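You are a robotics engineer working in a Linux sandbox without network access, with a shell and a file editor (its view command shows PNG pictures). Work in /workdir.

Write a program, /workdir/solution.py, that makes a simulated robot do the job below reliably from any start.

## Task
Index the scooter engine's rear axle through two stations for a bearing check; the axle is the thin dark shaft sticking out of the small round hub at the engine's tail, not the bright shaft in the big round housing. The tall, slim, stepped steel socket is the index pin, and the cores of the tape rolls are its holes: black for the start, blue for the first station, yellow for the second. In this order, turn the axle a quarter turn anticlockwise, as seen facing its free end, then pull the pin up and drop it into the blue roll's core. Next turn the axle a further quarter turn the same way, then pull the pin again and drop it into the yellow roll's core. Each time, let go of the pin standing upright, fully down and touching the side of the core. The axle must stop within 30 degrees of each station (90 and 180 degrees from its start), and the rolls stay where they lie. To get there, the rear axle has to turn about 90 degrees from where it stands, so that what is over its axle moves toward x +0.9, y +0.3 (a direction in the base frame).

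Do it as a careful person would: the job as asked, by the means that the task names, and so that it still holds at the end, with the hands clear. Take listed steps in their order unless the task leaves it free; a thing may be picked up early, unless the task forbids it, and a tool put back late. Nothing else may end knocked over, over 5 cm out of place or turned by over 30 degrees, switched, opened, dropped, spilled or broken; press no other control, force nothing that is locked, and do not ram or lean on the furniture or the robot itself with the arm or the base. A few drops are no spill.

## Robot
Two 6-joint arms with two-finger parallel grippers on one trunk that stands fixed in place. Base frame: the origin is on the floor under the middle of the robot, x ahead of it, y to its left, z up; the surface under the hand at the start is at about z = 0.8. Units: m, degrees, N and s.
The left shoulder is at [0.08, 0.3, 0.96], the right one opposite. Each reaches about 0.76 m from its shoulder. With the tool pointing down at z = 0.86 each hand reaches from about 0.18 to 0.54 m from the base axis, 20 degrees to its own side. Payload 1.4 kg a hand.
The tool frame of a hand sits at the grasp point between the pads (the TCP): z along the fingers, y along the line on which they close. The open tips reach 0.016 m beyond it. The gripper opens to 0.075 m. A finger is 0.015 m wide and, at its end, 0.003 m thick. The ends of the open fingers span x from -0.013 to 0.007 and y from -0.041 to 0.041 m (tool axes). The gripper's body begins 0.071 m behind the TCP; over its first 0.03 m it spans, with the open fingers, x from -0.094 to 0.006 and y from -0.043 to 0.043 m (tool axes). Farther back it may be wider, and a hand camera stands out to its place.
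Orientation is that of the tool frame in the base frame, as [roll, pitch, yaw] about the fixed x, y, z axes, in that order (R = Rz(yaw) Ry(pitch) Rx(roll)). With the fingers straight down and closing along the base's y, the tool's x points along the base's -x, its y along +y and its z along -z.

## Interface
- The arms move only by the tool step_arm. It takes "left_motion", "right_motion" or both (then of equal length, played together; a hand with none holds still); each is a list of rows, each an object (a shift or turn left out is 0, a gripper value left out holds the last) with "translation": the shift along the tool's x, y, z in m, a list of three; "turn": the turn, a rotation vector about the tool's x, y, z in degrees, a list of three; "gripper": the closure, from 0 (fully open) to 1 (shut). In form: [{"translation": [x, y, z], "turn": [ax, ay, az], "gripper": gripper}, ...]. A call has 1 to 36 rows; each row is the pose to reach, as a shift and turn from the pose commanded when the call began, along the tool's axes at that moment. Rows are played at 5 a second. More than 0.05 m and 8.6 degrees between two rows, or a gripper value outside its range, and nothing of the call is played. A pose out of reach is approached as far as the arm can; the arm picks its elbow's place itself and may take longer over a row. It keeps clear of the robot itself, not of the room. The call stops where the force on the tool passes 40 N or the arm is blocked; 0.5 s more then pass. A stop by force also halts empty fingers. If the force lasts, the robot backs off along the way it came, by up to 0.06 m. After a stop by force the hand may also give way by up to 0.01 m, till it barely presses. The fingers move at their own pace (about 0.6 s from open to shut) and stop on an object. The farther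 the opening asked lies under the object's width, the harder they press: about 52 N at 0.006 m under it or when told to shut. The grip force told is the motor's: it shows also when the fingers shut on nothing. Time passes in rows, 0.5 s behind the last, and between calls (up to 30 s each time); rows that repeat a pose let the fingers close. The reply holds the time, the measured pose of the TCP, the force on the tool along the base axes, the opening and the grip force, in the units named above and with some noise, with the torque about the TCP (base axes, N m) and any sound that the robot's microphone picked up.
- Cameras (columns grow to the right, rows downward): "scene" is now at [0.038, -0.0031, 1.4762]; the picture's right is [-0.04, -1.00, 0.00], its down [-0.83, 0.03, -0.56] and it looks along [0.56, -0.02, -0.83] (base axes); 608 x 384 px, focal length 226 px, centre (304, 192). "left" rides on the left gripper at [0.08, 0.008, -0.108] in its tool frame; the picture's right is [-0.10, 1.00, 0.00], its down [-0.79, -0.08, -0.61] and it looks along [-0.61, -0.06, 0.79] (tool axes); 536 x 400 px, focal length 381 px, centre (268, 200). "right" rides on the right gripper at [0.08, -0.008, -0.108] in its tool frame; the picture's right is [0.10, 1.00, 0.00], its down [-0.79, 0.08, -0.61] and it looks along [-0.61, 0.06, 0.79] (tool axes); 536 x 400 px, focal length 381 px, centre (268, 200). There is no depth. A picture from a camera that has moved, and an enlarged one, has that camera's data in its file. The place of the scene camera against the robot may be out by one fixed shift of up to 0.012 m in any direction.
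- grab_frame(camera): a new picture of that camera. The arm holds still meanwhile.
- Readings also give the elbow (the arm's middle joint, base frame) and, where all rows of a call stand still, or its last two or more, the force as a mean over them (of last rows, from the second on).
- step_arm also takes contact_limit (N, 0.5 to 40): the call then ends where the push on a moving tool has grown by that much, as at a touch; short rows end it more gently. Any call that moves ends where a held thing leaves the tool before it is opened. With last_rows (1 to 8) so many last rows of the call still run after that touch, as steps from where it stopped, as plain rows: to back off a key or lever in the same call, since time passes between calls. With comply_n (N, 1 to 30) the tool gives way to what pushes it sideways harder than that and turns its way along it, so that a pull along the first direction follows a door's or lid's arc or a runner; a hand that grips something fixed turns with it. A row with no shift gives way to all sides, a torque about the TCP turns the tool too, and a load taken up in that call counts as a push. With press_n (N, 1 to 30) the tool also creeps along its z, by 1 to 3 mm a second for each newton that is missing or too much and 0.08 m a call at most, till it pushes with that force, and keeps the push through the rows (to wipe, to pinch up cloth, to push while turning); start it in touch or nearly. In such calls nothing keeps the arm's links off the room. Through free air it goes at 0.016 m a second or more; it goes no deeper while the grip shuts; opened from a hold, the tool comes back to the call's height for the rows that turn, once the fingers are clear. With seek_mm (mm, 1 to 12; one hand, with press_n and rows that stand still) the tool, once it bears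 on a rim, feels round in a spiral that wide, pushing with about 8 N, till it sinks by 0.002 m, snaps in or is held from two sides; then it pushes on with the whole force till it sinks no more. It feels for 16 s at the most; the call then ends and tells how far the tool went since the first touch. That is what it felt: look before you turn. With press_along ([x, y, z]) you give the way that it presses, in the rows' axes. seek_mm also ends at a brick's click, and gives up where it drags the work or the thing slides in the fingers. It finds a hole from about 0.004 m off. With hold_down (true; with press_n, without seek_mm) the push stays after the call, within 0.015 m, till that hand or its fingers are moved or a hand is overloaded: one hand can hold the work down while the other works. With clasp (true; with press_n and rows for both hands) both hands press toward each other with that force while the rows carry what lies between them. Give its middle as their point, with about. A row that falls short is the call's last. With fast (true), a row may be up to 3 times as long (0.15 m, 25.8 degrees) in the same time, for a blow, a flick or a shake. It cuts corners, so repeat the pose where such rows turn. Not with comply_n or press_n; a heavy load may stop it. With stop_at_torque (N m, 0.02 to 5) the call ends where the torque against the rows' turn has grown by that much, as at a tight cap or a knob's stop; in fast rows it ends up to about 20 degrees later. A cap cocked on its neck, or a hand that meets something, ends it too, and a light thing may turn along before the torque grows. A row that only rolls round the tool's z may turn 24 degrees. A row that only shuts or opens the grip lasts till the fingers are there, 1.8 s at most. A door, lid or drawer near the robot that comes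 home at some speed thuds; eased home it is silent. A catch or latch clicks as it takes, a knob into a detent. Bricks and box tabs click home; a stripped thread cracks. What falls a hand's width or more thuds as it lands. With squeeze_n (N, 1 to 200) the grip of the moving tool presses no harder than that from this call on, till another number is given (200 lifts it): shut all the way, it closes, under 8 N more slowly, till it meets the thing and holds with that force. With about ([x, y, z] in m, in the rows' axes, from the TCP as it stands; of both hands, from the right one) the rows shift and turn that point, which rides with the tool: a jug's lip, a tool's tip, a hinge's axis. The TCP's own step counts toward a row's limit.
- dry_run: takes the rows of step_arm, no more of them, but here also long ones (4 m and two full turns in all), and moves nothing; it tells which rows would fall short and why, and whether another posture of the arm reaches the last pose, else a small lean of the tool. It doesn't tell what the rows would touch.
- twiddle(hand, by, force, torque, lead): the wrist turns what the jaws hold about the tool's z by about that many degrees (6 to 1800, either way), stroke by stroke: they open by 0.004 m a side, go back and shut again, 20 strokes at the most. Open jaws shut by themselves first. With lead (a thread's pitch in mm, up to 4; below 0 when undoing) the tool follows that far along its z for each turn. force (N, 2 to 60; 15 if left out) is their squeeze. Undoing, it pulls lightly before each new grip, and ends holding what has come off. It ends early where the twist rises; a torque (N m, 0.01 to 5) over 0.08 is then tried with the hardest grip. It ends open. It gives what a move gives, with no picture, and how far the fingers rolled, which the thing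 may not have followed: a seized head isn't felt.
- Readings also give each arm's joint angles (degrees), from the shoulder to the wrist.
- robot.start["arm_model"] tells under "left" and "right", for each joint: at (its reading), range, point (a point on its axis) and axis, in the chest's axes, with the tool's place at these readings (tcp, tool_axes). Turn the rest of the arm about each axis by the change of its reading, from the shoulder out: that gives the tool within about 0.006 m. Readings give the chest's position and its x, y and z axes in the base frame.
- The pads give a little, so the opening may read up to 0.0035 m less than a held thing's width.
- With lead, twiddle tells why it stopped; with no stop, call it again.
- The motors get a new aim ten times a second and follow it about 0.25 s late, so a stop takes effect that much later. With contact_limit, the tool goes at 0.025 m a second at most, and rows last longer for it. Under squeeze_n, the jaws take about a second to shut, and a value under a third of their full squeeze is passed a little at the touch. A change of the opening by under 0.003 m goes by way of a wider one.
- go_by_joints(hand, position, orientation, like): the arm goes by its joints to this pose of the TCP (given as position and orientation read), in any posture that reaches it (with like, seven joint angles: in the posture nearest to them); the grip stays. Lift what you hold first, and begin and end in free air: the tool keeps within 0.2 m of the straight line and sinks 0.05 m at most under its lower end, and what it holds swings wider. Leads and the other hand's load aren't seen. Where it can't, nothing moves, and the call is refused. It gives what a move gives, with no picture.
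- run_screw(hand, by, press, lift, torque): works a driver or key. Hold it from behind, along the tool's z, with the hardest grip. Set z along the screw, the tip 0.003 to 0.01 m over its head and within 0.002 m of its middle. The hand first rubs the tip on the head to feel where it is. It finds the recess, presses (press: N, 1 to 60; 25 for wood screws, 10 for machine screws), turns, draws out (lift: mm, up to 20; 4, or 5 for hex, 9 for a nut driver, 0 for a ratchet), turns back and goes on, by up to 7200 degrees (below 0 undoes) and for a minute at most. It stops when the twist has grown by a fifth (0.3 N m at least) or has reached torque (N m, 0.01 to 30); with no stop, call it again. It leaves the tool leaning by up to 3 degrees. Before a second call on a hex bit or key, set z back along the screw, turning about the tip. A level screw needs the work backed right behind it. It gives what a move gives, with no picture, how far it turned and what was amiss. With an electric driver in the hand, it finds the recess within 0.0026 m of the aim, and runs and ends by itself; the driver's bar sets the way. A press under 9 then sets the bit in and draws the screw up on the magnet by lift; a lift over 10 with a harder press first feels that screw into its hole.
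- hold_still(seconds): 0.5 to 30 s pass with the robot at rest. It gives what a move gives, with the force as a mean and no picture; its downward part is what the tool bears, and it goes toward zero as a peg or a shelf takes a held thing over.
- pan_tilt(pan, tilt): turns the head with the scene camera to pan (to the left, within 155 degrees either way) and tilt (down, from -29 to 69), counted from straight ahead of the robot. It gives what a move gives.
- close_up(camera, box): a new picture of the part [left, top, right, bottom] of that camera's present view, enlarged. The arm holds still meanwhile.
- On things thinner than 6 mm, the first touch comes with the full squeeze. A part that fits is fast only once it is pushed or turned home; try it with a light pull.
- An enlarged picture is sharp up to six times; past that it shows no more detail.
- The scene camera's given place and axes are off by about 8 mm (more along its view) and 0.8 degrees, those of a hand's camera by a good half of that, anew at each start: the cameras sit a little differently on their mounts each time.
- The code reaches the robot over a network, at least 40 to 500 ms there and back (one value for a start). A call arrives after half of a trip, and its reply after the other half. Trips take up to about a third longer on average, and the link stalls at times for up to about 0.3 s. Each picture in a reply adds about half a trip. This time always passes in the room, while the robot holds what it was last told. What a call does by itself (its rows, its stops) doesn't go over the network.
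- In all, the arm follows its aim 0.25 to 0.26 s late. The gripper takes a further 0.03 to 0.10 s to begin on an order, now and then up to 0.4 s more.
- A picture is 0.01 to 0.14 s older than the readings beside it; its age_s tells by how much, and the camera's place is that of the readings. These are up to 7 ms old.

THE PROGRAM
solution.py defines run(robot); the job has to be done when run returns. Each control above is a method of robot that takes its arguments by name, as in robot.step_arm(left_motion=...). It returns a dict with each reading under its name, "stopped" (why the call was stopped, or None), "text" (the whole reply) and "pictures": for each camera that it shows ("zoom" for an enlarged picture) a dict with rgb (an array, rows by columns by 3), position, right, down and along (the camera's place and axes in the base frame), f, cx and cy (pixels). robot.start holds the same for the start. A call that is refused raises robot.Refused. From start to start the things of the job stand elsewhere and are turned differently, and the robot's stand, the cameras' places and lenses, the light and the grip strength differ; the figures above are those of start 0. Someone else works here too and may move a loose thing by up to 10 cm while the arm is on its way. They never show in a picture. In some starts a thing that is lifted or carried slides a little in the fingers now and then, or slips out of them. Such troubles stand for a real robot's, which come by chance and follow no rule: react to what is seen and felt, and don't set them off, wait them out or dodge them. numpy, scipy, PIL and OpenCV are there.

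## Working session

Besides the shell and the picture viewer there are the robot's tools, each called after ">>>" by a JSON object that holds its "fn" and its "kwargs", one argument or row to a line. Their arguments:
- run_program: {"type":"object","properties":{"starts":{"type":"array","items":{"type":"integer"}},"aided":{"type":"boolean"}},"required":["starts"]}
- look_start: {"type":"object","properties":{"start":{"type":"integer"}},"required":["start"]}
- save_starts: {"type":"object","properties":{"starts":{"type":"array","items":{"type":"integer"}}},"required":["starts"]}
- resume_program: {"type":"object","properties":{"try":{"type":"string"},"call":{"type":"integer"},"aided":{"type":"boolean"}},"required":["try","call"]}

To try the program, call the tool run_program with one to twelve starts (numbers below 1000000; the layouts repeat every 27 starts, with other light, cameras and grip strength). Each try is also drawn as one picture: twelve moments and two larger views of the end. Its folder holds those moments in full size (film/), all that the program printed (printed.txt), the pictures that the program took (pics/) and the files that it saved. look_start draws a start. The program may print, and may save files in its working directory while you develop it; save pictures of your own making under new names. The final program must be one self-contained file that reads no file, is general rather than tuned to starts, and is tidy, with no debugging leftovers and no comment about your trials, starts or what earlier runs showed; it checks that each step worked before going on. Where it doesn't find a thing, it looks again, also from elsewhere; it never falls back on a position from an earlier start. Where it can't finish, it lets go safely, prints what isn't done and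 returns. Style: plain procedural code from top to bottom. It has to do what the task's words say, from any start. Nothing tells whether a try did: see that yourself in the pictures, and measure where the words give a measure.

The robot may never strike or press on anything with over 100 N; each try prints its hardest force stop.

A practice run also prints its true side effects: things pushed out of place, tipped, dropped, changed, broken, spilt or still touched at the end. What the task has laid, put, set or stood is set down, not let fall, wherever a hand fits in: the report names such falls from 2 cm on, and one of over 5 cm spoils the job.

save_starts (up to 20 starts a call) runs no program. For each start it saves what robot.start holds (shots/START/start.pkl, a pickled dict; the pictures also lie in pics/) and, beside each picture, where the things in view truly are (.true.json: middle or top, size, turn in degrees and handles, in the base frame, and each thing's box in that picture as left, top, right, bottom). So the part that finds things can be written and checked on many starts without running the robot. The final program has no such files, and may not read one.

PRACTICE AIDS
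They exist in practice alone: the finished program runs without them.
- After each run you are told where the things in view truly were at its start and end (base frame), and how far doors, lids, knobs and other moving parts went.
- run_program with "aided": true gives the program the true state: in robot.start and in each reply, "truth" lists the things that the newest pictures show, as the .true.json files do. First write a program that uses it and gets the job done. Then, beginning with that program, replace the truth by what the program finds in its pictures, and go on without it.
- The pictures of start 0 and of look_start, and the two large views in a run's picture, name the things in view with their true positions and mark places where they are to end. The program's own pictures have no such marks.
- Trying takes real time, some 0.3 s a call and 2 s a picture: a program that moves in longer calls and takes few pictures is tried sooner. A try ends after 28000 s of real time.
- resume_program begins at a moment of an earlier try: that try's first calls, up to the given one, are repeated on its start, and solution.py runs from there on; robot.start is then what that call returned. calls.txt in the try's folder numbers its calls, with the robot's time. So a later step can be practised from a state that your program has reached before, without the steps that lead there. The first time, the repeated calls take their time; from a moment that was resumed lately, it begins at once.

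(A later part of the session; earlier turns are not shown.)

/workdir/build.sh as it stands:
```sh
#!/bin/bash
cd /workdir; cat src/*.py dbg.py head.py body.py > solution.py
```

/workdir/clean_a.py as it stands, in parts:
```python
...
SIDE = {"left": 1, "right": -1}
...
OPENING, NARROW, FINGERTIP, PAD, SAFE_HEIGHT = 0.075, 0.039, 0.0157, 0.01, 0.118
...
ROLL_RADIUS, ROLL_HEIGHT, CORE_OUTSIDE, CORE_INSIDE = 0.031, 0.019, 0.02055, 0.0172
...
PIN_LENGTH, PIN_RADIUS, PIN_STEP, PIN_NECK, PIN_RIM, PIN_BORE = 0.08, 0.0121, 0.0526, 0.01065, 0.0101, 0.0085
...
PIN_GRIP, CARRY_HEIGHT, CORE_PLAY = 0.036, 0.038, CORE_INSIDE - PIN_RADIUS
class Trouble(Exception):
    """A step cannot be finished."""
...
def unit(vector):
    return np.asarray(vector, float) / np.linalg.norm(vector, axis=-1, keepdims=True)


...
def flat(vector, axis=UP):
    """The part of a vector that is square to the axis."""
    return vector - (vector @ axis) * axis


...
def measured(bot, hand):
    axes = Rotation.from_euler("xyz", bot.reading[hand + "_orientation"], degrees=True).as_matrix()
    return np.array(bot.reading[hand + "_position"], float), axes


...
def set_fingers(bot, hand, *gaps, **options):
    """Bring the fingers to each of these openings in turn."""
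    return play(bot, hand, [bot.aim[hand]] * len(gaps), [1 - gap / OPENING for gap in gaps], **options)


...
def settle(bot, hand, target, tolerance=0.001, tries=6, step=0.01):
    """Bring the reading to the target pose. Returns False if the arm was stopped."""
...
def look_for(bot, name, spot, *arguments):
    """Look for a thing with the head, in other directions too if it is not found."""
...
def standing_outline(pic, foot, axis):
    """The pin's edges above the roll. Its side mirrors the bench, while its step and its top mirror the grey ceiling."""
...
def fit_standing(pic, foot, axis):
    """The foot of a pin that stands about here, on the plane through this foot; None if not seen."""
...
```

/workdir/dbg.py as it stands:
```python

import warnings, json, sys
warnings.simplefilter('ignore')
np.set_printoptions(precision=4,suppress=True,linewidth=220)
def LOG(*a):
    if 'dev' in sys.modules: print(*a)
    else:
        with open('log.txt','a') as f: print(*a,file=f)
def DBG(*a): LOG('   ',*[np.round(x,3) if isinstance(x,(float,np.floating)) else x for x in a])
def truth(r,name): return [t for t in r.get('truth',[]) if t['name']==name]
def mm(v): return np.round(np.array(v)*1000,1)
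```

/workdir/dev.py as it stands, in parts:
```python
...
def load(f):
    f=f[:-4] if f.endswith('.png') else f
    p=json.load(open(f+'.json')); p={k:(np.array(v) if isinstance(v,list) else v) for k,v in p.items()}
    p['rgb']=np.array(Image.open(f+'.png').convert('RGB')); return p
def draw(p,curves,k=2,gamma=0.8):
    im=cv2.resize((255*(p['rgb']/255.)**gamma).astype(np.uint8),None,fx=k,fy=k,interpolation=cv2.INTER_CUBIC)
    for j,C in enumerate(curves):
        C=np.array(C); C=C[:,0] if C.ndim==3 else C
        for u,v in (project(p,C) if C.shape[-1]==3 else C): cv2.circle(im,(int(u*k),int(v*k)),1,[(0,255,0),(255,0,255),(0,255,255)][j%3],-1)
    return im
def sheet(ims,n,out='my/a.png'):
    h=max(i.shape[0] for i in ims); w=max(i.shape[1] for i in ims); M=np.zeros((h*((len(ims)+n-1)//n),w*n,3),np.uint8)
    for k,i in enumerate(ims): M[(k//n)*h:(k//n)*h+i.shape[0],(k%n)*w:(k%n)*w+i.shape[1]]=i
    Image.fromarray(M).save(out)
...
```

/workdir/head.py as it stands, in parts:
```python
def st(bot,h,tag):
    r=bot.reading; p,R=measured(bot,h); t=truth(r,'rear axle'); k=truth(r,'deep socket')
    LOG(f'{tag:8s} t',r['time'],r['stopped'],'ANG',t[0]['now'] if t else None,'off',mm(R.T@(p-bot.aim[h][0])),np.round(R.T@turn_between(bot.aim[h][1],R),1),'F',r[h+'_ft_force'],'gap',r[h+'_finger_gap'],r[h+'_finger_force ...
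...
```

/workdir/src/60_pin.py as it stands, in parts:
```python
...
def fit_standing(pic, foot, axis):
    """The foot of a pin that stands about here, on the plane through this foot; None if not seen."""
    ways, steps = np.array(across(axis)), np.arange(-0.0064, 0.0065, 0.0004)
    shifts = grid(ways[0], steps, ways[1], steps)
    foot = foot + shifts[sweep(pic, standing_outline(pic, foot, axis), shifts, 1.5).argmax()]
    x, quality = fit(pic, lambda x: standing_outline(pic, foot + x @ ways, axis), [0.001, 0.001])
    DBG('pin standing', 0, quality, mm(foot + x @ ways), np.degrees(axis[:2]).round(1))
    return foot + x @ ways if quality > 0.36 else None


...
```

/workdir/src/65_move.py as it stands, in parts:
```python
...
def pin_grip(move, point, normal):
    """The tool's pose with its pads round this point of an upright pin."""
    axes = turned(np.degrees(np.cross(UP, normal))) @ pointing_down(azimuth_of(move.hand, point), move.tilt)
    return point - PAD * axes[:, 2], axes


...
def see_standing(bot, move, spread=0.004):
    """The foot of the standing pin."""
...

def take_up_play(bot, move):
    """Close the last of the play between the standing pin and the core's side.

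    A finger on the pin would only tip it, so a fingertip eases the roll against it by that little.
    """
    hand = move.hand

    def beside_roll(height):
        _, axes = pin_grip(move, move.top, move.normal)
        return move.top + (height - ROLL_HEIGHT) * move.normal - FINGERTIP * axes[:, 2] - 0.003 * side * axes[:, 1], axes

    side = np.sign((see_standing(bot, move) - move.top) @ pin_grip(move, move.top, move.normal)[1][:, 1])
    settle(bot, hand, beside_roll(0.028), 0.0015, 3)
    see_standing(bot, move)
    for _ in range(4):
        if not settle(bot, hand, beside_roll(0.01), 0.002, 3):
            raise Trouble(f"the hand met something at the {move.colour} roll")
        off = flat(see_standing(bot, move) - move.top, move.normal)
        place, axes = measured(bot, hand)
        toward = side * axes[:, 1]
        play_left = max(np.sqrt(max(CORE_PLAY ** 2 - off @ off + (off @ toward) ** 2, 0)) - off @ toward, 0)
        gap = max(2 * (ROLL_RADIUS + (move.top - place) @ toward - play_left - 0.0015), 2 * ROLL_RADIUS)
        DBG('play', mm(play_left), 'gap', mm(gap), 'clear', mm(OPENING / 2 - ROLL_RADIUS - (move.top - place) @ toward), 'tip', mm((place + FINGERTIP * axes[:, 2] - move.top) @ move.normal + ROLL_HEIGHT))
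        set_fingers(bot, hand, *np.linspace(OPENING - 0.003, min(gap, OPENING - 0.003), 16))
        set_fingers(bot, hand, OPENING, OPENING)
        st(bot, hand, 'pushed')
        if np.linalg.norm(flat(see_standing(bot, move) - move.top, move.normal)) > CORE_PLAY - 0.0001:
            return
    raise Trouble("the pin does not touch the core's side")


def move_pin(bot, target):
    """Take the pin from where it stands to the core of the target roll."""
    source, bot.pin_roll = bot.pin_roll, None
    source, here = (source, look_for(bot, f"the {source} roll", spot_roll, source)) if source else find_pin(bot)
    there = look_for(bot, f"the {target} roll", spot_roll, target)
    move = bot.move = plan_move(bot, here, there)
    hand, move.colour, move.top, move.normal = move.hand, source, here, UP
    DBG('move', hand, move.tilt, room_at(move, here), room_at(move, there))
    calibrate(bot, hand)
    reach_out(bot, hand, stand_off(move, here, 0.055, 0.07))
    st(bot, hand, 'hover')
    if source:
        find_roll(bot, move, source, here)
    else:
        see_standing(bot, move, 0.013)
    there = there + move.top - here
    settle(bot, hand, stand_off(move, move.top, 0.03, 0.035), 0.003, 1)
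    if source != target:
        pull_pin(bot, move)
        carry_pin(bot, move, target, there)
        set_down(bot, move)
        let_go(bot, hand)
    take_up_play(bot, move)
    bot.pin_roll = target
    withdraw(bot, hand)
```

```bash
cd /workdir && cat /tmp/bash_jobs.1000/f8146ce52915/stdout /tmp/bash_jobs.1000/f8146ce52915/stderr; cat > t47.py <<'EOF'
from dev import *
import dev
D=[d for d in pickle.load(open('my/D1.pkl','rb')) if d['gap']>0.05]
dev.DBG=lambda *a: setattr(dev,'last',a)
R=[]
for d in D:
    pic=load(d['f']); n=d['normal']; fit_standing(pic,d['top']-ROLL_HEIGHT*n,n); q=dev.last[2]; foot=np.array(dev.last[3])/1000
    y=unit(flat(d['pose'][1][:,1],n)); off=np.array([np.cross(y,n),y])@(foot-d['top'])
    h=(d['pose'][0]-d['top'])@n+ROLL_HEIGHT
    R.append((q,h,*off)); d.update(q=q,h=h,off=off,foot=foot)
R=np.array(R); pickle.dump(D,open('my/S1.pkl','wb'))
for lo,hi in ((0,.033),(.033,.06),(.06,1)):
    m=(R[:,1]>lo)&(R[:,1]<=hi); print(lo,hi,m.sum(),np.percentile(R[m,0],[0,2,10,50,90]).round(2))
for d in sorted(D,key=lambda d:d['q'])[:24]: print(d['f'][5:-9],d['colour'],round(d['q'],2),mm(d['h']),mm(d['off']))
ims=[]
for d in sorted(D,key=lambda d:d['q'])[:12]:
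    pic=load(d['f']); ims.append(cv2.resize(draw(pic,[standing_outline(pic,d['foot'],d['normal'])],2)[:,260:900],None,fx=0.42,fy=0.42,interpolation=cv2.INTER_AREA))
sheet(ims,6)
EOF
OMP_NUM_THREADS=1 python3 t47.py
```

```text
2
1765 1010 443

real	11m34.444s
user	22m31.317s
sys	0m10.065s
0 0.033 143 [0.3  0.34 0.39 0.45 0.55]
0.033 0.06 229 [0.05 0.46 0.5  0.58 0.64]
0.06 1 71 [0.07 0.24 0.55 0.62 0.7 ]
032_start124/pics/295 blue 0.05 43.1 [4.2 0.5]
032_start124/pics/299 blue 0.06 43.2 [ 3.2 -0.2]
032_start124/pics/292 blue 0.07 78.7 [4.2 0. ]
032_start124/pics/290 blue 0.08 115.7 [ 7.8 -0.9]
032_start133/pics/482 yellow 0.3 22.5 [3.3 4.7]
032_start133/pics/422 yellow 0.31 20.7 [-2.5  4.5]
032_start133/pics/144 blue 0.32 23.3 [3.4 4.5]
032_start133/pics/173 blue 0.34 23.1 [3.5 4.5]
033_start133/pics/139 blue 0.34 24.5 [-0.2  5. ]
032_start124/pics/341 yellow 0.35 24.6 [-0.3  5. ]
033_start124/pics/271 yellow 0.35 23.3 [-0.8  4.3]
032_start133/pics/388 yellow 0.36 21.4 [0.3 4.8]
032_start133/pics/453 yellow 0.36 20.2 [-1.6  4.6]
032_start133/pics/205 blue 0.36 21.4 [2.8 5.3]
023_start111/pics/129 blue 0.37 26.4 [2.3 5.2]
023_start103/pics/147 blue 0.38 18.6 [-0.1  5.2]
023_start105/pics/120 blue 0.38 21.6 [1.5 4.6]
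032_start133/pics/385 yellow 0.38 22.8 [-0.4  4.9]
023_start104/pics/246 yellow 0.39 26.4 [1.4 5. ]
023_start108/pics/132 blue 0.39 22.9 [0.4 5. ]
032_start130/pics/147 blue 0.39 17.0 [2.  5.1]
032_start133/pics/419 yellow 0.39 20.8 [-1.1  4.6]
033_start133/pics/168 blue 0.39 23.6 [-0.2  5.1]
023_start103/pics/140 blue 0.39 16.1 [-0.4  4.3]
```

View /workdir/my/a.png

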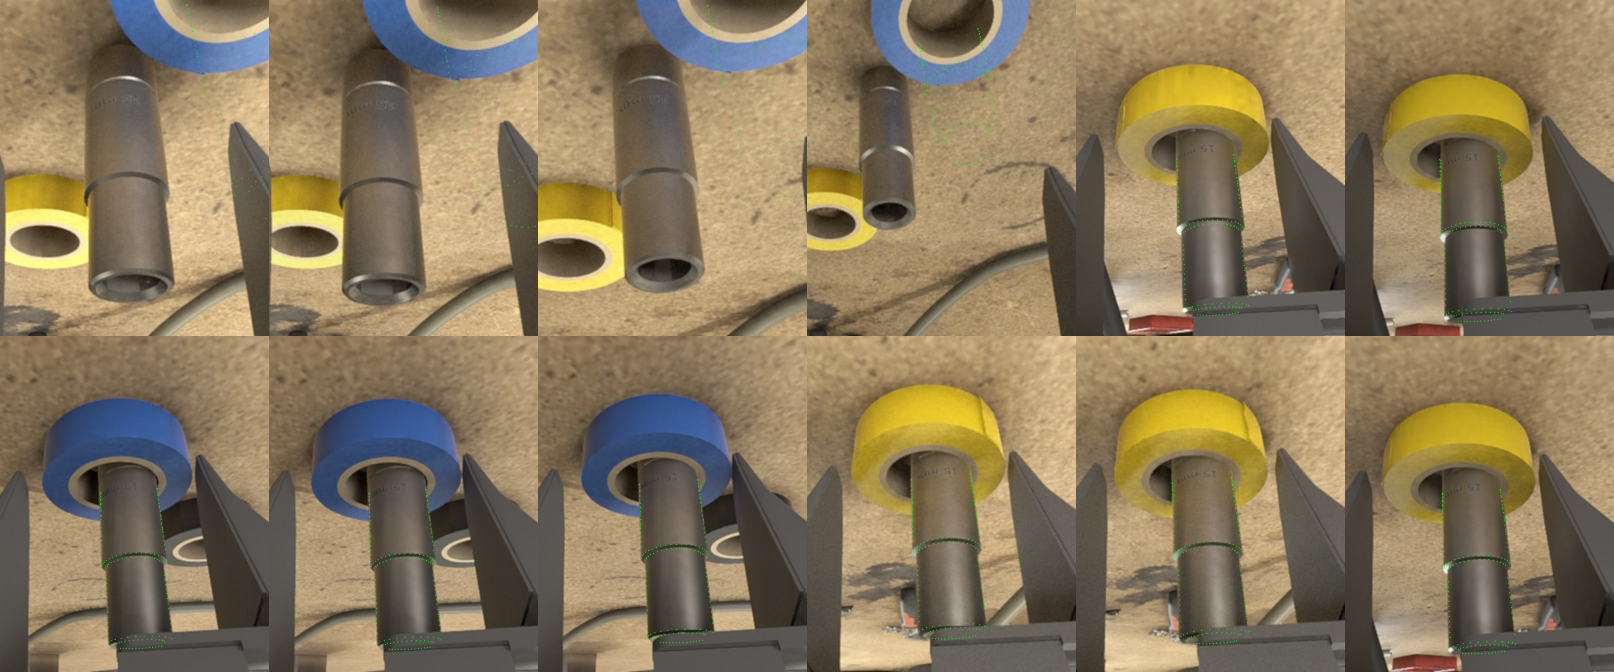

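```bash
cd /workdir && cat > t48.py <<'EOF'
from dev import *
import re
num=lambda s: np.array(re.findall(r'-?\d+\.?\d*(?:e-?\d+)?',s),float)
rows=[]
for f in sorted(sum((glob.glob(f'runs/{r}_start*/log.txt') for r in ('023','025','030','031','033')),[])):
    L=open(f).read().split('\n')
    for k,l in enumerate(L):
        if l.startswith('    play'):
            def get(rng):
                pin=next(L[j] for j in rng if 'pin standing' in L[j]); roll=next(L[j] for j in rng if L[j].startswith('    roll')); stt=next(L[j] for j in rng if L[j].startswith('stands'))
                v=num(pin); n=np.r_[np.radians(v[5:7]),1]; return v[2:5]+45*n, num(roll)[2:5], num(stt)[1:3]
            try: a=get(range(k,k-9,-1)); b=get(range(k,k+12))
            except Exception as e: continue
            p=num(l)
            rows.append((f[5:-8],p[0],p[1],p[2],(b[0]-a[0])[:2],(b[1]-a[1])[:2],a[2],b[2]))
for r in rows:
    d=unit(r[5]) if np.linalg.norm(r[5])>0.2 else np.array([-.55,-.83])
    print(f'{r[0]:13s} play {r[1]:.1f} push {(75-r[2])/2-r[3]:4.1f} roll {np.linalg.norm(r[5]):.1f} pin {r[4]@d:5.2f} |{np.linalg.norm(r[4]):.1f}| off {np.linalg.norm(r[6]):.1f}->{np.linalg.norm(r[7]):.1f}')
EOF
python3 t48.py | sort -k7,7n | awk '{printf "%s%s", $0, (NR%2?"  ||  ":"\n")}' | sed 's/_start/_/g' ; echo; cat > t49.py <<'EOF'
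from dev import *
ims=[]
for n in (255,257,259,261,263,301,303,305,307):
    f=glob.glob(f'runs/032_start124/pics/{n}_*.png')
    if f: ims.append(cv2.putText(draw(load(f[0]),[],1)[:400,:536].copy(),str(n),(2,14),0,0.6,(255,255,0),1))
sheet(ims,3); print(sorted(os.path.basename(f)[:-4] for f in glob.glob('runs/032_start124/pics/2[4-9]*.png')+glob.glob('runs/032_start124/pics/30*.png')))
EOF
python3 t49.py
```

```text
031_121  play 0.0 push  1.5 roll 0.0 pin  0.11 |0.6| off 5.2->5.2  ||  031_115  play 0.0 push  1.5 roll 0.1 pin  0.03 |0.1| off 5.6->5.5
033_124  play 0.8 push  1.3 roll 0.1 pin -0.25 |0.8| off 4.3->4.6  ||  031_115  play 0.0 push  1.6 roll 0.3 pin  0.10 |0.1| off 5.2->5.3
023_102  play 0.0 push  1.5 roll 0.4 pin  0.90 |0.9| off 5.4->5.6  ||  025_109  play 0.0 push  1.5 roll 0.4 pin -0.84 |1.2| off 5.4->6.0
031_119  play 0.6 push  2.0 roll 0.4 pin  0.10 |0.2| off 4.5->4.8  ||  033_124  play 0.3 push  1.8 roll 0.4 pin  0.34 |0.8| off 4.7->5.1
023_101  play 0.0 push  1.5 roll 0.5 pin  0.04 |0.3| off 5.5->5.4  ||  025_108  play 0.0 push  1.5 roll 0.5 pin  0.29 |0.3| off 5.5->5.8
030_121  play 0.0 push  1.4 roll 0.6 pin  0.13 |0.3| off 5.4->5.5  ||  023_104  play 0.0 push  1.5 roll 0.7 pin  0.57 |0.6| off 5.3->5.4
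023_107  play 0.2 push  1.7 roll 0.7 pin -0.04 |0.1| off 4.9->5.3  ||  030_119  play 0.2 push  1.7 roll 0.7 pin  0.19 |0.4| off 4.9->5.2
031_121  play 0.5 push  2.0 roll 0.7 pin  0.65 |0.7| off 4.6->4.6  ||  033_129  play 0.1 push  1.6 roll 0.7 pin  0.13 |0.2| off 5.0->5.1
023_110  play 0.0 push  1.5 roll 0.8 pin  0.65 |0.7| off 5.2->5.3  ||  025_104  play 0.0 push  1.4 roll 0.8 pin  0.47 |0.5| off 5.2->5.5
025_11   play 0.0 push  1.5 roll 0.8 pin  0.47 |0.5| off 5.5->5.8  ||  033_124  play 0.3 push  1.9 roll 0.8 pin  0.54 |0.7| off 4.7->5.1
023_104  play 0.4 push  1.9 roll 0.9 pin  0.16 |0.2| off 4.7->5.2  ||  023_109  play 0.2 push  1.8 roll 0.9 pin  0.42 |0.4| off 4.9->5.3
023_109  play 0.3 push  1.8 roll 0.9 pin  0.42 |0.4| off 4.8->5.2  ||  023_103  play 0.0 push  1.5 roll 1.0 pin  0.21 |0.7| off 5.5->5.4
023_103  play 0.8 push  2.3 roll 1.0 pin  1.02 |1.0| off 4.3->4.3  ||  025_109  play 0.0 push  1.5 roll 1.0 pin  0.83 |0.9| off 5.1->5.3
030_118  play 0.2 push  1.7 roll 1.0 pin  0.56 |0.6| off 4.9->5.5  ||  023_101  play 0.0 push  1.5 roll 1.1 pin  0.66 |0.7| off 5.5->5.6
023_106  play 0.4 push  1.9 roll 1.1 pin  0.30 |0.4| off 4.7->5.1  ||  031_120  play 2.5 push  1.4 roll 1.1 pin -0.55 |0.6| off 2.8->4.2
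033_133  play 0.0 push  1.4 roll 1.1 pin  0.42 |1.1| off 5.4->5.3  ||  023_102  play 0.0 push  1.5 roll 1.2 pin  0.76 |0.8| off 5.3->5.5
023_111  play 0.8 push  2.3 roll 1.2 pin -0.05 |0.1| off 4.3->5.7  ||  031_119  play 0.2 push  1.7 roll 1.2 pin  0.87 |0.9| off 4.9->5.2
031_121  play 0.3 push  1.8 roll 1.2 pin -0.19 |0.2| off 4.8->5.3  ||  023_105  play 0.3 push  1.8 roll 1.3 pin  0.40 |0.5| off 4.8->5.4
023_109  play 0.0 push  1.5 roll 1.3 pin  0.78 |1.3| off 5.2->4.8  ||  025_11   play 0.0 push  1.5 roll 1.3 pin  0.99 |1.1| off 5.3->5.5
030_122  play 0.9 push  1.8 roll 1.3 pin -0.05 |0.7| off 4.2->5.5  ||  030_122  play 2.4 push  2.0 roll 1.3 pin -0.34 |0.5| off 2.6->4.3
030_118  play 4.2 push  2.0 roll 1.4 pin -0.08 |0.1| off 0.9->2.3  ||  031_120  play 0.1 push  1.5 roll 1.4 pin  1.11 |1.1| off 5.0->5.3
023_107  play 0.6 push  2.1 roll 1.5 pin  0.44 |0.5| off 4.6->5.7  ||  031_114  play 0.0 push  1.5 roll 1.5 pin  0.89 |2.1| off 5.5->5.1
023_105  play 0.0 push  1.5 roll 1.6 pin  1.13 |1.3| off 5.8->5.8  ||  023_111  play 0.0 push  1.5 roll 1.6 pin  0.63 |0.7| off 5.1->5.7
025_104  play 0.3 push  1.8 roll 1.6 pin  0.98 |1.0| off 4.8->5.3  ||  033_124  play 0.6 push  2.1 roll 1.6 pin  1.24 |1.3| off 4.5->4.8
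023_110  play 0.0 push  1.5 roll 1.7 pin  1.14 |1.2| off 5.2->5.2  ||  030_119  play 0.3 push  1.8 roll 1.7 pin  0.83 |1.0| off 4.9->5.0
030_119  play 0.4 push  1.9 roll 1.7 pin  1.55 |1.6| off 4.7->4.9  ||  023_106  play 0.0 push  1.5 roll 1.9 pin  1.17 |1.2| off 5.2->5.7
030_122  play 1.1 push  1.9 roll 1.9 pin  0.72 |1.1| off 4.1->5.4  ||  031_119  play 1.5 push  3.0 roll 1.9 pin -0.17 |0.2| off 3.7->5.8
033_129  play 1.3 push  2.7 roll 2.1 pin  0.45 |0.5| off 3.9->5.5  ||  023_103  play 0.9 push  2.4 roll 2.3 pin  1.40 |1.4| off 4.2->5.1
025_108  play 0.2 push  1.7 roll 2.3 pin  1.65 |1.7| off 4.9->5.4  ||  030_122  play 4.6 push  3.1 roll 2.3 pin  0.16 |0.3| off 0.6->2.6
033_133  play 0.0 push  1.5 roll 2.3 pin  1.58 |1.8| off 5.1->5.6  ||  030_118  play 0.0 push  1.6 roll 2.5 pin  2.33 |2.3| off 5.1->5.1
030_118  play 2.8 push  2.2 roll 2.7 pin -0.13 |0.1| off 2.3->4.9  ||  031_120  play 0.9 push  1.5 roll 2.7 pin  1.24 |1.4| off 4.2->5.3
023_108  play 0.9 push  2.4 roll 3.3 pin  2.32 |2.3| off 4.2->5.0  ||  033_124  play 2.7 push  4.2 roll 3.4 pin  0.72 |0.7| off 2.8->4.4

['240_scene', '241_zoom', '242_scene', '243_zoom', '245_left', '247_zoom', '249_zoom', '252_zoom', '257_zoom', '259_zoom', '261_zoom', '271_scene', '272_zoom', '273_zoom', '274_scene', '275_zoom', '276_scene', '277_zoom', '278_scene', '279_zoom', '280_zoom', '281_zoom', '282_zoom', '283_zoom', '284_zoom', '285_zoom', '286_zoom', '287_scene', '288_zoom', '290_zoom', '292_zoom', '295_zoom', '299_zoom', '303_zoom', '305_zoom', '307_zoom', '309_zoom']
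```

View /workdir/my/a.png

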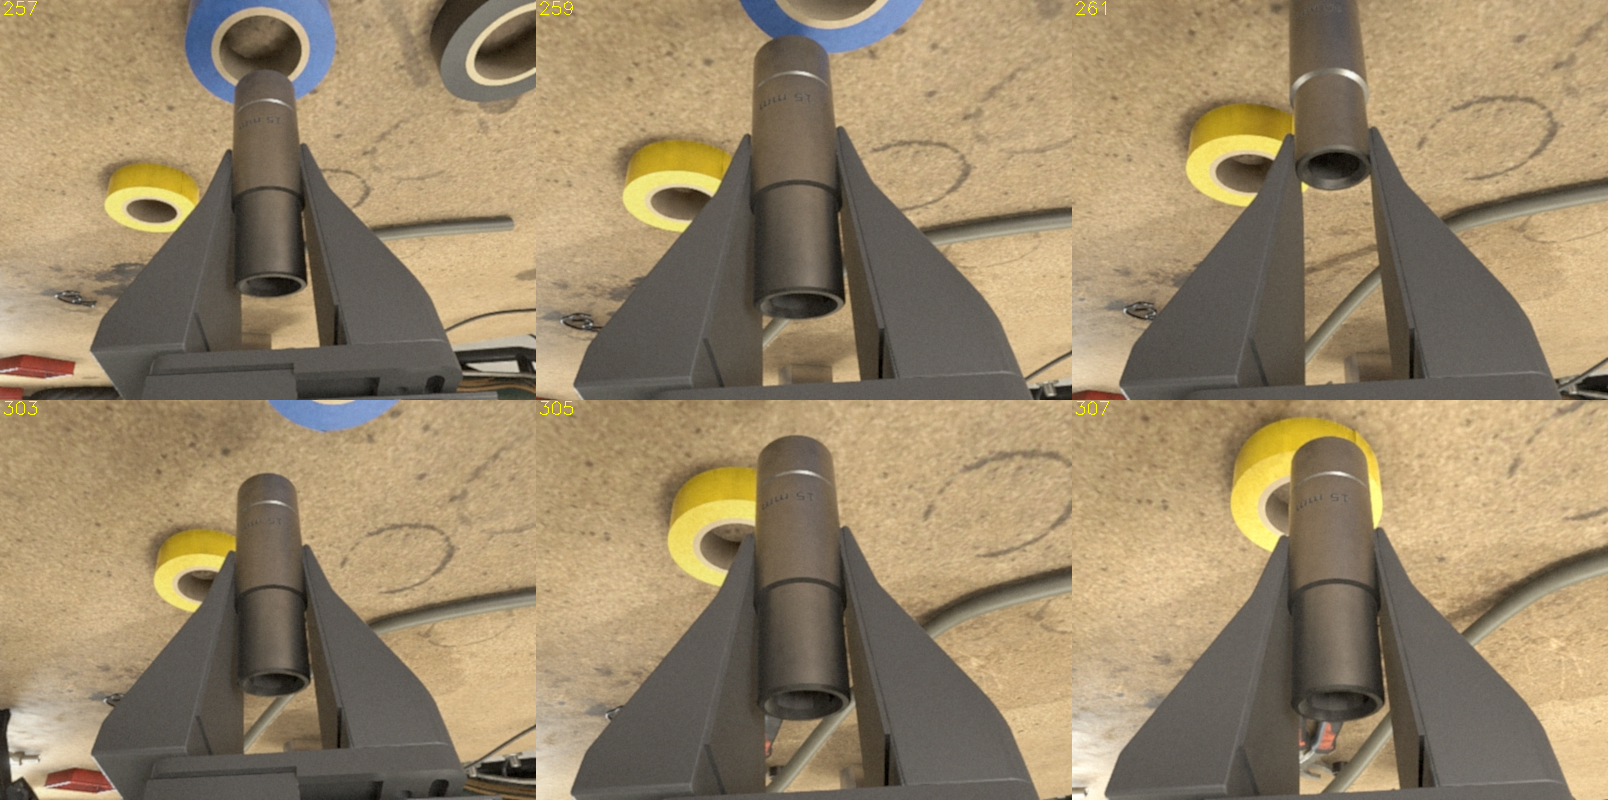

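```bash
cd /workdir && python3 - <<'EOF'
def sub(f,a,b):
    s=open(f).read(); assert s.count(a)==1,(f,a,s.count(a)); open(f,'w').write(s.replace(a,b))
sub('src/60_pin.py','quality > 0.36','quality > 0.23')
f='src/65_move.py'
s=open(f).read()
a=s.index('def take_up_play'); b=s.index('def move_pin')
s=s[:a]+'''def take_up_play(bot, move):
    """Close the last of the play between the standing pin and the core's side.

    A finger on the pin would only tip it, so a fingertip eases the roll against it till the pin is seen to stir.
    """
    hand = move.hand

    def beside_roll(height):
        _, axes = pin_grip(move, move.top, move.normal)
        return move.top + (height - ROLL_HEIGHT) * move.normal - FINGERTIP * axes[:, 2] - 0.0033 * side * axes[:, 1], axes

    def pin_middle():
        foot = see_standing(bot, move)
        return foot + PIN_LENGTH / 2 * move.normal

    side = np.sign((see_standing(bot, move) - move.top) @ pin_grip(move, move.top, move.normal)[1][:, 1])
    settle(bot, hand, beside_roll(0.028), 0.0015, 3)
    see_standing(bot, move)
    for _ in range(5):
        if not settle(bot, hand, beside_roll(0.01), 0.0015, 3):
            raise Trouble(f"the hand met something at the {move.colour} roll")
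        before = pin_middle()
        off = flat(before - move.top, move.normal)
        place, axes = measured(bot, hand)
        toward = side * axes[:, 1]
        play_left = max(np.sqrt(max(CORE_PLAY ** 2 - off @ off + (off @ toward) ** 2, 0)) - off @ toward, 0)
        gap = np.clip(2 * (ROLL_RADIUS + (move.top - place) @ toward - play_left - 0.0023), 2 * ROLL_RADIUS - 0.001, OPENING - 0.003)
        DBG('play', mm(play_left), 'gap', mm(gap), 'clear', mm(OPENING / 2 - ROLL_RADIUS - (move.top - place) @ toward), 'tip', mm((place + FINGERTIP * axes[:, 2] - move.top) @ move.normal + ROLL_HEIGHT))
        set_fingers(bot, hand, *np.linspace(OPENING - 0.003, gap, 16))
        set_fingers(bot, hand, OPENING, OPENING)
        st(bot, hand, 'pushed')
        after = pin_middle()
        DBG('stirred', mm((before - after) @ toward))
        if (before - after) @ toward > 0.0004 and np.linalg.norm(flat(after - move.top, move.normal)) > CORE_PLAY - 0.001:
            return
    raise Trouble("the pin does not touch the core's side")


'''+s[b:]
open(f,'w').write(s)
EOF
cat > body.py <<'EOF'
def turn_axle(bot,station):
    if station==90:
        hub=look_for(bot,'axle',spot_hub); bot.free_hands=[hand for hand in SIDE if (bot.first_pose[hand][0] - hub[0]) @ hub[1] > -0.03]
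EOF
cp body.py body_pinonly.py; ./build.sh
```

```text
(no output)
```

>>> {"fn": "run_program", "kwargs": {
  "starts": [124,133,131,130,103,109],
  "aided": true
}}

```text
start 124: the program ran to its end; ended at 123 s after 119 calls; force stops 0; side effects: none; picture: runs/034_start124/film.png
truly, at the start (base frame, m): rear axle middle [0.708, -0.137, 0.909], turned to 0.0 degrees (shut 0.0, open 360.0); deep socket middle [0.4, 0.2, 0.84], turned -90.0 degrees; insulating tape middle [0.334, 0.114, 0.809], turned 37.0 degrees; insulating tape middle [0.378, -0.024, 0.809], turned 180.0 degrees; lighter flint wheel middle [0.276, -0.487, 0.865], turned to -0.0 degrees (shut 0.0, open 360.0); lighter gas key middle [0.271, -0.489, 0.859], slid to -0.0 (shut 0.0, open 0.003); lighter middle [0.279, -0.487, 0.834], turned -165.0 degrees; engine spark plug middle [0.354, -0.346, 1.173], turned to 0.0 degrees (shut 0.0, open 360.0); centre stand middle [0.362, -0.306, 0.905], turned to -0.0 degrees (shut 85.0, open 0.0); crankcase bolt middle [0.406, -0.283, 1.082], turned -161.0 degrees; insulating tape middle [0.4, 0.2, 0.809], turned -90.0 degrees; clear box lid middle [0.331, -0.653, 0.854], turned to 69.0 degrees (shut 0.0, open 170.0); ratchet middle [0.388, -0.572, 0.811], turned 129.0 degrees; crankcase bolt middle [0.452, -0.257, 1.145], turned -161.0 degrees; clear plastic box middle [0.313, -0.67, 0.811], turned 132.0 degrees; crankshaft middle [0.464, -0.228, 1.063], turned to 0.0 degrees (shut 0.0, open 360.0)
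truly, at the end (base frame, m): rear axle middle [0.708, -0.137, 0.909], turned to 0.0 degrees (shut 0.0, open 360.0); deep socket middle [0.381, -0.02, 0.84], turned -124.0 degrees; insulating tape middle [0.331, 0.117, 0.809], turned 40.0 degrees; insulating tape middle [0.378, -0.024, 0.809], turned 179.0 degrees; lighter flint wheel middle [0.276, -0.487, 0.865], turned to -0.0 degrees (shut 0.0, open 360.0); lighter gas key middle [0.271, -0.489, 0.859], slid to -0.0 (shut 0.0, open 0.003); centre stand middle [0.362, -0.306, 0.905], turned to -0.0 degrees (shut 85.0, open 0.0); engine spark plug middle [0.354, -0.346, 1.173], turned to 0.0 degrees (shut 0.0, open 360.0); lighter middle [0.279, -0.487, 0.834], turned -165.0 degrees; crankcase bolt middle [0.406, -0.283, 1.082], turned -161.0 degrees; crankshaft middle [0.464, -0.228, 1.063], turned to 0.0 degrees (shut 0.0, open 360.0); crankcase bolt middle [0.452, -0.257, 1.145], turned -161.0 degrees; insulating tape middle [0.398, 0.201, 0.809], turned -90.0 degrees; long string of old sealant middle [0.454, -0.303, 0.802]; ratchet middle [0.388, -0.572, 0.811], turned 129.0 degrees; short string of old sealant middle [0.461, -0.298, 0.802]
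truly, parts that move: rear axle turns from 0 (shut) to 360 (open) degrees: 0 at the start, 0 to 0 on the way, 0 at the end; lighter flint wheel turns from 0 (shut) to 360 (open) degrees: -0 at the start, -0 to -0 on the way, -0 at the end; lighter gas key slides from 0 (shut) to 3 (open) mm: -0 at the start, -0 to -0 on the way, -0 at the end; engine spark plug turns from 0 (shut) to 360 (open) degrees: 0 at the start, 0 to 0 on the way, 0 at the end; centre stand turns from 85 (shut) to 0 (open) degrees: -0 at the start, -0 to -0 on the way, -0 at the end; clear box lid turns from 0 (shut) to 170 (open) degrees: 69 at the start, 69 to 69 on the way, 69 at the end; crankshaft turns from 0 (shut) to 360 (open) degrees: 0 at the start, 0 to 0 on the way, 0 at the end; ratchet reversing lever turns from -25 (shut) to 25 (open) degrees: 25 at the start, 25 to 25 on the way, 25 at the end
Done.

start 133: the program ran to its end; ended at 196 s after 127 calls; force stops 0; side effects: none; picture: runs/034_start133/film.png
truly, at the start (base frame, m): rear axle middle [0.758, -0.187, 0.909], turned to 0.0 degrees (shut 0.0, open 360.0); deep socket middle [0.45, 0.15, 0.84], turned -90.0 degrees; insulating tape middle [0.358, 0.145, 0.809], turned 63.0 degrees; insulating tape middle [0.345, -0.085, 0.809], turned -74.0 degrees; centre stand middle [0.412, -0.356, 0.905], turned to -0.0 degrees (shut 85.0, open 0.0); insulating tape middle [0.45, 0.15, 0.809], turned -90.0 degrees; long string of old sealant middle [0.504, -0.353, 0.802]; short string of old sealant middle [0.511, -0.348, 0.802]; grey hose middle [0.584, -0.108, 0.844]; water pump pliers middle [0.631, -0.334, 0.809], turned -90.0 degrees; grease brush middle [0.63, 0.24, 0.808], turned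 2.0 degrees; gearbox cover middle [0.597, 0.439, 0.807], turned -86.0 degrees; pliers handle middle [0.628, -0.318, 0.81], turned to -0.0 degrees (shut -3.0, open 28.0); piston middle [0.67, 0.29, 0.823], turned -70.0 degrees; crankcase bolt middle [0.555, -0.291, 1.102], turned -161.0 degrees; crankcase bolt middle [0.502, -0.307, 1.145], turned -161.0 degrees
truly, at the end (base frame, m): rear axle middle [0.758, -0.187, 0.909], turned to 0.0 degrees (shut 0.0, open 360.0); deep socket middle [0.349, -0.086, 0.84], turned -126.0 degrees; insulating tape middle [0.354, 0.148, 0.809], turned 63.0 degrees; insulating tape middle [0.344, -0.088, 0.809], turned -70.0 degrees; centre stand middle [0.412, -0.356, 0.905], turned to -0.0 degrees (shut 85.0, open 0.0); lighter flint wheel middle [0.326, -0.537, 0.865], turned to -0.0 degrees (shut 0.0, open 360.0); lighter gas key middle [0.321, -0.539, 0.859], slid to -0.0 (shut 0.0, open 0.003); engine spark plug middle [0.404, -0.396, 1.173], turned to 0.0 degrees (shut 0.0, open 360.0); crankcase bolt middle [0.456, -0.333, 1.082], turned -161.0 degrees; lighter middle [0.329, -0.537, 0.834], turned -165.0 degrees; crankshaft middle [0.514, -0.278, 1.063], turned to 0.0 degrees (shut 0.0, open 360.0); crankcase bolt middle [0.502, -0.307, 1.145], turned -161.0 degrees; long string of old sealant middle [0.504, -0.353, 0.802]; crankcase bolt middle [0.539, -0.296, 1.154], turned -161.0 degrees; crankcase bolt middle [0.555, -0.291, 1.102], turned -161.0 degrees; insulating tape middle [0.448, 0.151, 0.809], turned -90.0 degrees
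truly, parts that move: rear axle turns from 0 (shut) to 360 (open) degrees: 0 at the start, 0 to 0 on the way, 0 at the end; centre stand turns from 85 (shut) to 0 (open) degrees: -0 at the start, -0 to -0 on the way, -0 at the end; pliers handle turns from -3 (shut) to 28 (open) degrees: -0 at the start, -0 to -0 on the way, -0 at the end; engine spark plug turns from 0 (shut) to 360 (open) degrees: 0 at the start, 0 to 0 on the way, 0 at the end; crankshaft turns from 0 (shut) to 360 (open) degrees: 0 at the start, 0 to 0 on the way, 0 at the end; lighter flint wheel turns from 0 (shut) to 360 (open) degrees: -0 at the start, -0 to -0 on the way, -0 at the end; lighter gas key slides from 0 (shut) to 3 (open) mm: -0 at the start, -0 to -0 on the way, -0 at the end
Done.

start 131: the program ran to its end; ended at 150 s after 123 calls; force stops 0; side effects: none; picture: runs/034_start131/film.png
truly, at the start (base frame, m): rear axle middle [0.708, -0.187, 0.909], turned to 0.0 degrees (shut 0.0, open 360.0); deep socket middle [0.4, 0.15, 0.84], turned -90.0 degrees; insulating tape middle [0.365, 0.033, 0.809], turned -157.0 degrees; insulating tape middle [0.311, -0.1, 0.809], turned 114.0 degrees; centre stand middle [0.362, -0.356, 0.905], turned to -0.0 degrees (shut 85.0, open 0.0); short string of old sealant middle [0.461, -0.348, 0.802]; long string of old sealant middle [0.454, -0.353, 0.802]; insulating tape middle [0.4, 0.15, 0.809], turned -90.0 degrees; grey hose middle [0.534, -0.108, 0.844]; grease brush middle [0.58, 0.24, 0.808], turned 2.0 degrees; water pump pliers middle [0.581, -0.334, 0.809], turned -90.0 degrees; gearbox cover middle [0.547, 0.439, 0.807], turned -86.0 degrees; pliers handle middle [0.578, -0.318, 0.81],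 turned to -0.0 degrees (shut -3.0, open 28.0); piston middle [0.62, 0.29, 0.823], turned -70.0 degrees; scooter engine middle [0.581, -0.376, 1.034], turned -161.0 degrees; carburettor float bowl middle [0.65, 0.37, 0.813], turned -78.0 degrees
truly, at the end (base frame, m): rear axle middle [0.708, -0.187, 0.909], turned to 0.0 degrees (shut 0.0, open 360.0); deep socket middle [0.314, -0.096, 0.84], turned -125.0 degrees; insulating tape middle [0.363, 0.036, 0.809], turned -155.0 degrees; insulating tape middle [0.31, -0.098, 0.809], turned 112.0 degrees; centre stand middle [0.362, -0.356, 0.905], turned to -0.0 degrees (shut 85.0, open 0.0); crankcase bolt middle [0.406, -0.333, 1.082], turned -161.0 degrees; engine spark plug middle [0.354, -0.396, 1.173], turned to 0.0 degrees (shut 0.0, open 360.0); lighter middle [0.279, -0.537, 0.834], turned -165.0 degrees; crankshaft middle [0.464, -0.278, 1.063], turned to 0.1 degrees (shut 0.0, open 360.0); crankcase bolt middle [0.452, -0.307, 1.145], turned -161.0 degrees; long string of old sealant middle [0.454, -0.353, 0.802]; crankcase bolt middle [0.485, -0.332, 1.182], turned -161.0 degrees; short string of old sealant middle [0.461, -0.348, 0.802]; insulating tape middle [0.397, 0.151, 0.809], turned -89.0 degrees; ratchet middle [0.388, -0.622, 0.811], turned 129.0 degrees; scooter engine middle [0.581, -0.376, 1.034], turned -161.0 degrees
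truly, parts that move: rear axle turns from 0 (shut) to 360 (open) degrees: 0 at the start, 0 to 0 on the way, 0 at the end; centre stand turns from 85 (shut) to 0 (open) degrees: -0 at the start, -0 to -0 on the way, -0 at the end; pliers handle turns from -3 (shut) to 28 (open) degrees: -0 at the start, -0 to -0 on the way, -0 at the end; battery pack latch turns from 0 (shut) to 14 (open) degrees: -0 at the start, -0 to -0 on the way, -0 at the end; engine spark plug turns from 0 (shut) to 360 (open) degrees: 0 at the start, 0 to 0 on the way, 0 at the end; crankshaft turns from 0 (shut) to 360 (open) degrees: 0.1 at the start, 0.1 to 0.1 on the way, 0.1 at the end; lighter gas key slides from 0 (shut) to 3 (open) mm: -0 at the start, -0 to -0 on the way, -0 at the end
Done.

start 130: the program ran to its end; ended at 169 s after 120 calls; force stops 0; side effects: none; picture: runs/034_start130/film.png
truly, at the start (base frame, m): rear axle middle [0.708, -0.237, 0.909], turned to 0.0 degrees (shut 0.0, open 360.0); deep socket middle [0.4, 0.1, 0.84], turned -90.0 degrees; insulating tape middle [0.308, -0.119, 0.809], turned -90.0 degrees; insulating tape middle [0.399, -0.148, 0.809], turned -7.0 degrees; grey hose middle [0.534, -0.158, 0.844]; centre stand middle [0.362, -0.406, 0.905], turned to -0.0 degrees (shut 85.0, open 0.0); gearbox cover middle [0.547, 0.389, 0.807], turned -86.0 degrees; long string of old sealant middle [0.454, -0.403, 0.802]; insulating tape middle [0.4, 0.1, 0.809], turned -90.0 degrees; grease brush middle [0.58, 0.19, 0.808], turned 2.0 degrees; water pump pliers middle [0.581, -0.384, 0.809], turned -90.0 degrees; piston middle [0.62, 0.24, 0.823], turned -70.0 degrees; pliers handle middle [0.578, -0.368, 0.81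], turned to -0.0 degrees (shut -3.0, open 28.0); battery pack latch middle [0.545, 0.5, 0.831], turned to -0.0 degrees (shut 0.0, open 14.0); carburettor float bowl middle [0.65, 0.32, 0.813], turned -78.0 degrees; battery pack middle [0.6, 0.5, 0.822], turned -90.0 degrees
truly, at the end (base frame, m): rear axle middle [0.708, -0.237, 0.909], turned to 0.0 degrees (shut 0.0, open 360.0); deep socket middle [0.399, -0.144, 0.84], turned -131.0 degrees; insulating tape middle [0.307, -0.119, 0.809], turned -92.0 degrees; insulating tape middle [0.4, -0.149, 0.809], turned -6.0 degrees; centre stand middle [0.362, -0.406, 0.905], turned to -0.0 degrees (shut 85.0, open 0.0); engine spark plug middle [0.354, -0.446, 1.173], turned to 0.0 degrees (shut 0.0, open 360.0); lighter flint wheel middle [0.276, -0.587, 0.865], turned to -0.0 degrees (shut 0.0, open 360.0); lighter gas key middle [0.271, -0.589, 0.859], slid to -0.0 (shut 0.0, open 0.003); crankshaft middle [0.464, -0.328, 1.063], turned to 0.0 degrees (shut 0.0, open 360.0); lighter middle [0.279, -0.587, 0.834], turned -165.0 degrees; crankcase bolt middle [0.452, -0.357, 1.145], turned -161.0 degrees; long string of old sealant middle [0.454, -0.403, 0.802]; crankcase bolt middle [0.485, -0.382, 1.182], turned -161.0 degrees; short string of old sealant middle [0.461, -0.398, 0.802]; scooter engine middle [0.581, -0.426, 1.034], turned -161.0 degrees; insulating tape middle [0.4, 0.1, 0.809], turned -90.0 degrees
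truly, parts that move: rear axle turns from 0 (shut) to 360 (open) degrees: 0 at the start, 0 to 0 on the way, 0 at the end; centre stand turns from 85 (shut) to 0 (open) degrees: -0 at the start, -0 to -0 on the way, -0 at the end; pliers handle turns from -3 (shut) to 28 (open) degrees: -0 at the start, -0 to -0 on the way, -0 at the end; battery pack latch turns from 0 (shut) to 14 (open) degrees: -0 at the start, -0 to -0 on the way, -0 at the end; engine spark plug turns from 0 (shut) to 360 (open) degrees: 0 at the start, 0 to 0 on the way, 0 at the end; clear box lid turns from 0 (shut) to 170 (open) degrees: 69 at the start, 69 to 69 on the way, 69 at the end; crankshaft turns from 0 (shut) to 360 (open) degrees: 0 at the start, 0 to 0 on the way, 0 at the end; lighter flint wheel turns from 0 (shut) to 360 (open) degrees: -0 at the start, -0 to -0 on the way, -0 at the end
Done.

start 103: the program ran to its end; ended at 143 s after 122 calls; force stops 0; side effects: none; picture: runs/034_start103/film.png
truly, at the start (base frame, m): rear axle middle [0.708, -0.237, 0.909], turned to 0.0 degrees (shut 0.0, open 360.0); deep socket middle [0.4, 0.1, 0.84], turned -90.0 degrees; insulating tape middle [0.308, -0.119, 0.809], turned -90.0 degrees; insulating tape middle [0.399, -0.148, 0.809], turned -7.0 degrees; grey hose middle [0.534, -0.158, 0.844]; centre stand middle [0.362, -0.406, 0.905], turned to -0.0 degrees (shut 85.0, open 0.0); gearbox cover middle [0.547, 0.389, 0.807], turned -86.0 degrees; short string of old sealant middle [0.461, -0.398, 0.802]; long string of old sealant middle [0.454, -0.403, 0.802]; insulating tape middle [0.4, 0.1, 0.809], turned -90.0 degrees; grease brush middle [0.58, 0.19, 0.808], turned 2.0 degrees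; water pump pliers middle [0.581, -0.384, 0.809], turned -90.0 degrees; piston middle [0.62, 0.24, 0.823], turned -70.0 degrees; pliers handle middle [0.578, -0.368, 0.81], turned to -0.0 degrees (shut -3.0, open 28.0); battery pack latch middle [0.545, 0.5, 0.831], turned to -0.0 degrees (shut 0.0, open 14.0); carburettor float bowl middle [0.65, 0.32, 0.813], turned -78.0 degrees
truly, at the end (base frame, m): rear axle middle [0.708, -0.237, 0.909], turned to 0.0 degrees (shut 0.0, open 360.0); deep socket middle [0.399, -0.145, 0.84], turned -134.0 degrees; insulating tape middle [0.306, -0.12, 0.809], turned -91.0 degrees; insulating tape middle [0.401, -0.15, 0.809], turned -5.0 degrees; centre stand middle [0.362, -0.406, 0.905], turned to -0.0 degrees (shut 85.0, open 0.0); crankcase bolt middle [0.406, -0.383, 1.082], turned -161.0 degrees; engine spark plug middle [0.354, -0.446, 1.173], turned to 0.0 degrees (shut 0.0, open 360.0); lighter flint wheel middle [0.276, -0.587, 0.865], turned to -0.0 degrees (shut 0.0, open 360.0); lighter gas key middle [0.271, -0.589, 0.859], slid to -0.0 (shut 0.0, open 0.003); crankshaft middle [0.464, -0.328, 1.063], turned to 0.0 degrees (shut 0.0, open 360.0); lighter middle [0.279, -0.587, 0.834], turned -165.0 degrees; crankcase bolt middle [0.452, -0.357, 1.145], turned -161.0 degrees; crankcase bolt middle [0.505, -0.341, 1.102], turned -161.0 degrees; crankcase bolt middle [0.489, -0.346, 1.154], turned -161.0 degrees; long string of old sealant middle [0.454, -0.403, 0.802]; crankcase bolt middle [0.485, -0.382, 1.182], turned -161.0 degrees
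truly, parts that move: rear axle turns from 0 (shut) to 360 (open) degrees: 0 at the start, 0 to 0 on the way, 0 at the end; centre stand turns from 85 (shut) to 0 (open) degrees: -0 at the start, -0 to -0 on the way, -0 at the end; pliers handle turns from -3 (shut) to 28 (open) degrees: -0 at the start, -0 to -0 on the way, -0 at the end; battery pack latch turns from 0 (shut) to 14 (open) degrees: -0 at the start, -0 to -0 on the way, -0 at the end; engine spark plug turns from 0 (shut) to 360 (open) degrees: 0 at the start, 0 to 0 on the way, 0 at the end; crankshaft turns from 0 (shut) to 360 (open) degrees: 0 at the start, 0 to 0 on the way, 0 at the end; lighter flint wheel turns from 0 (shut) to 360 (open) degrees: -0 at the start, -0 to -0 on the way, -0 at the end; lighter gas key slides from 0 (shut) to 3 (open) mm: -0 at the start, -0 to -0 on the way, -0 at the end
Done.

start 109: the program ran to its end; ended at 131 s after 122 calls; force stops 0; side effects: none; picture: runs/034_start109/film.png
truly, at the start (base frame, m): rear axle middle [0.708, -0.087, 0.909], turned to 0.0 degrees (shut 0.0, open 360.0); deep socket middle [0.4, 0.25, 0.84], turned -90.0 degrees; insulating tape middle [0.344, 0.126, 0.809], turned -45.0 degrees; insulating tape middle [0.356, 0.014, 0.809], turned 30.0 degrees; lighter flint wheel middle [0.276, -0.437, 0.865], turned to -0.0 degrees (shut 0.0, open 360.0); lighter gas key middle [0.271, -0.439, 0.859], slid to -0.0 (shut 0.0, open 0.003); lighter middle [0.279, -0.437, 0.834], turned -165.0 degrees; clear box lid middle [0.331, -0.603, 0.854], turned to 69.0 degrees (shut 0.0, open 170.0); insulating tape middle [0.4, 0.25, 0.809], turned -90.0 degrees; engine spark plug middle [0.354, -0.296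, 1.173], turned to 0.0 degrees (shut 0.0, open 360.0); centre stand middle [0.362, -0.256, 0.905], turned to -0.0 degrees (shut 85.0, open 0.0); ratchet middle [0.388, -0.522, 0.811], turned 129.0 degrees; clear plastic box middle [0.313, -0.62, 0.811], turned 132.0 degrees; ratchet socket middle [0.447, -0.565, 0.811], turned to 0.0 degrees (shut 0.0, open 360.0); impact driver middle [0.391, -0.75, 0.928], turned 103.0 degrees; grease brush middle [0.58, 0.34, 0.808], turned 2.0 degrees
truly, at the end (base frame, m): rear axle middle [0.708, -0.087, 0.909], turned to 0.0 degrees (shut 0.0, open 360.0); deep socket middle [0.36, 0.016, 0.84], turned -128.0 degrees; insulating tape middle [0.342, 0.128, 0.809], turned -45.0 degrees; insulating tape middle [0.355, 0.013, 0.809], turned 29.0 degrees; lighter flint wheel middle [0.276, -0.437, 0.865], turned to -0.0 degrees (shut 0.0, open 360.0); lighter gas key middle [0.271, -0.439, 0.859], slid to -0.0 (shut 0.0, open 0.003); lighter middle [0.279, -0.437, 0.834], turned -165.0 degrees; centre stand middle [0.362, -0.256, 0.905], turned to -0.0 degrees (shut 85.0, open 0.0); engine spark plug middle [0.354, -0.296, 1.173], turned to 0.0 degrees (shut 0.0, open 360.0); clear box lid middle [0.331, -0.603, 0.854], turned to 69.0 degrees (shut 0.0, open 170.0); insulating tape middle [0.398, 0.251, 0.809], turned -90.0 degrees; ratchet middle [0.388, -0.522, 0.811], turned 129.0 degrees; crankcase bolt middle [0.452, -0.207, 1.145], turned -161.0 degrees; clear plastic box middle [0.313, -0.62, 0.811], turned 132.0 degrees; crankshaft middle [0.464, -0.178, 1.063], turned to 0.0 degrees (shut 0.0, open 360.0); long string of old sealant middle [0.454, -0.253, 0.802]
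truly, parts that move: rear axle turns from 0 (shut) to 360 (open) degrees: 0 at the start, 0 to 0 on the way, 0 at the end; lighter flint wheel turns from 0 (shut) to 360 (open) degrees: -0 at the start, -0 to -0 on the way, -0 at the end; lighter gas key slides from 0 (shut) to 3 (open) mm: -0 at the start, -0 to -0 on the way, -0 at the end; clear box lid turns from 0 (shut) to 170 (open) degrees: 69 at the start, 69 to 69 on the way, 69 at the end; engine spark plug turns from 0 (shut) to 360 (open) degrees: 0 at the start, 0 to 0 on the way, 0 at the end; centre stand turns from 85 (shut) to 0 (open) degrees: -0 at the start, -0 to -0 on the way, -0 at the end; ratchet socket turns from 0 (shut) to 360 (open) degrees: 0 at the start, 0 to 0 on the way, 0 at the end; crankshaft turns from 0 (shut) to 360 (open) degrees: 0 at the start, 0 to 0 on the way, 0 at the end
Done.
```

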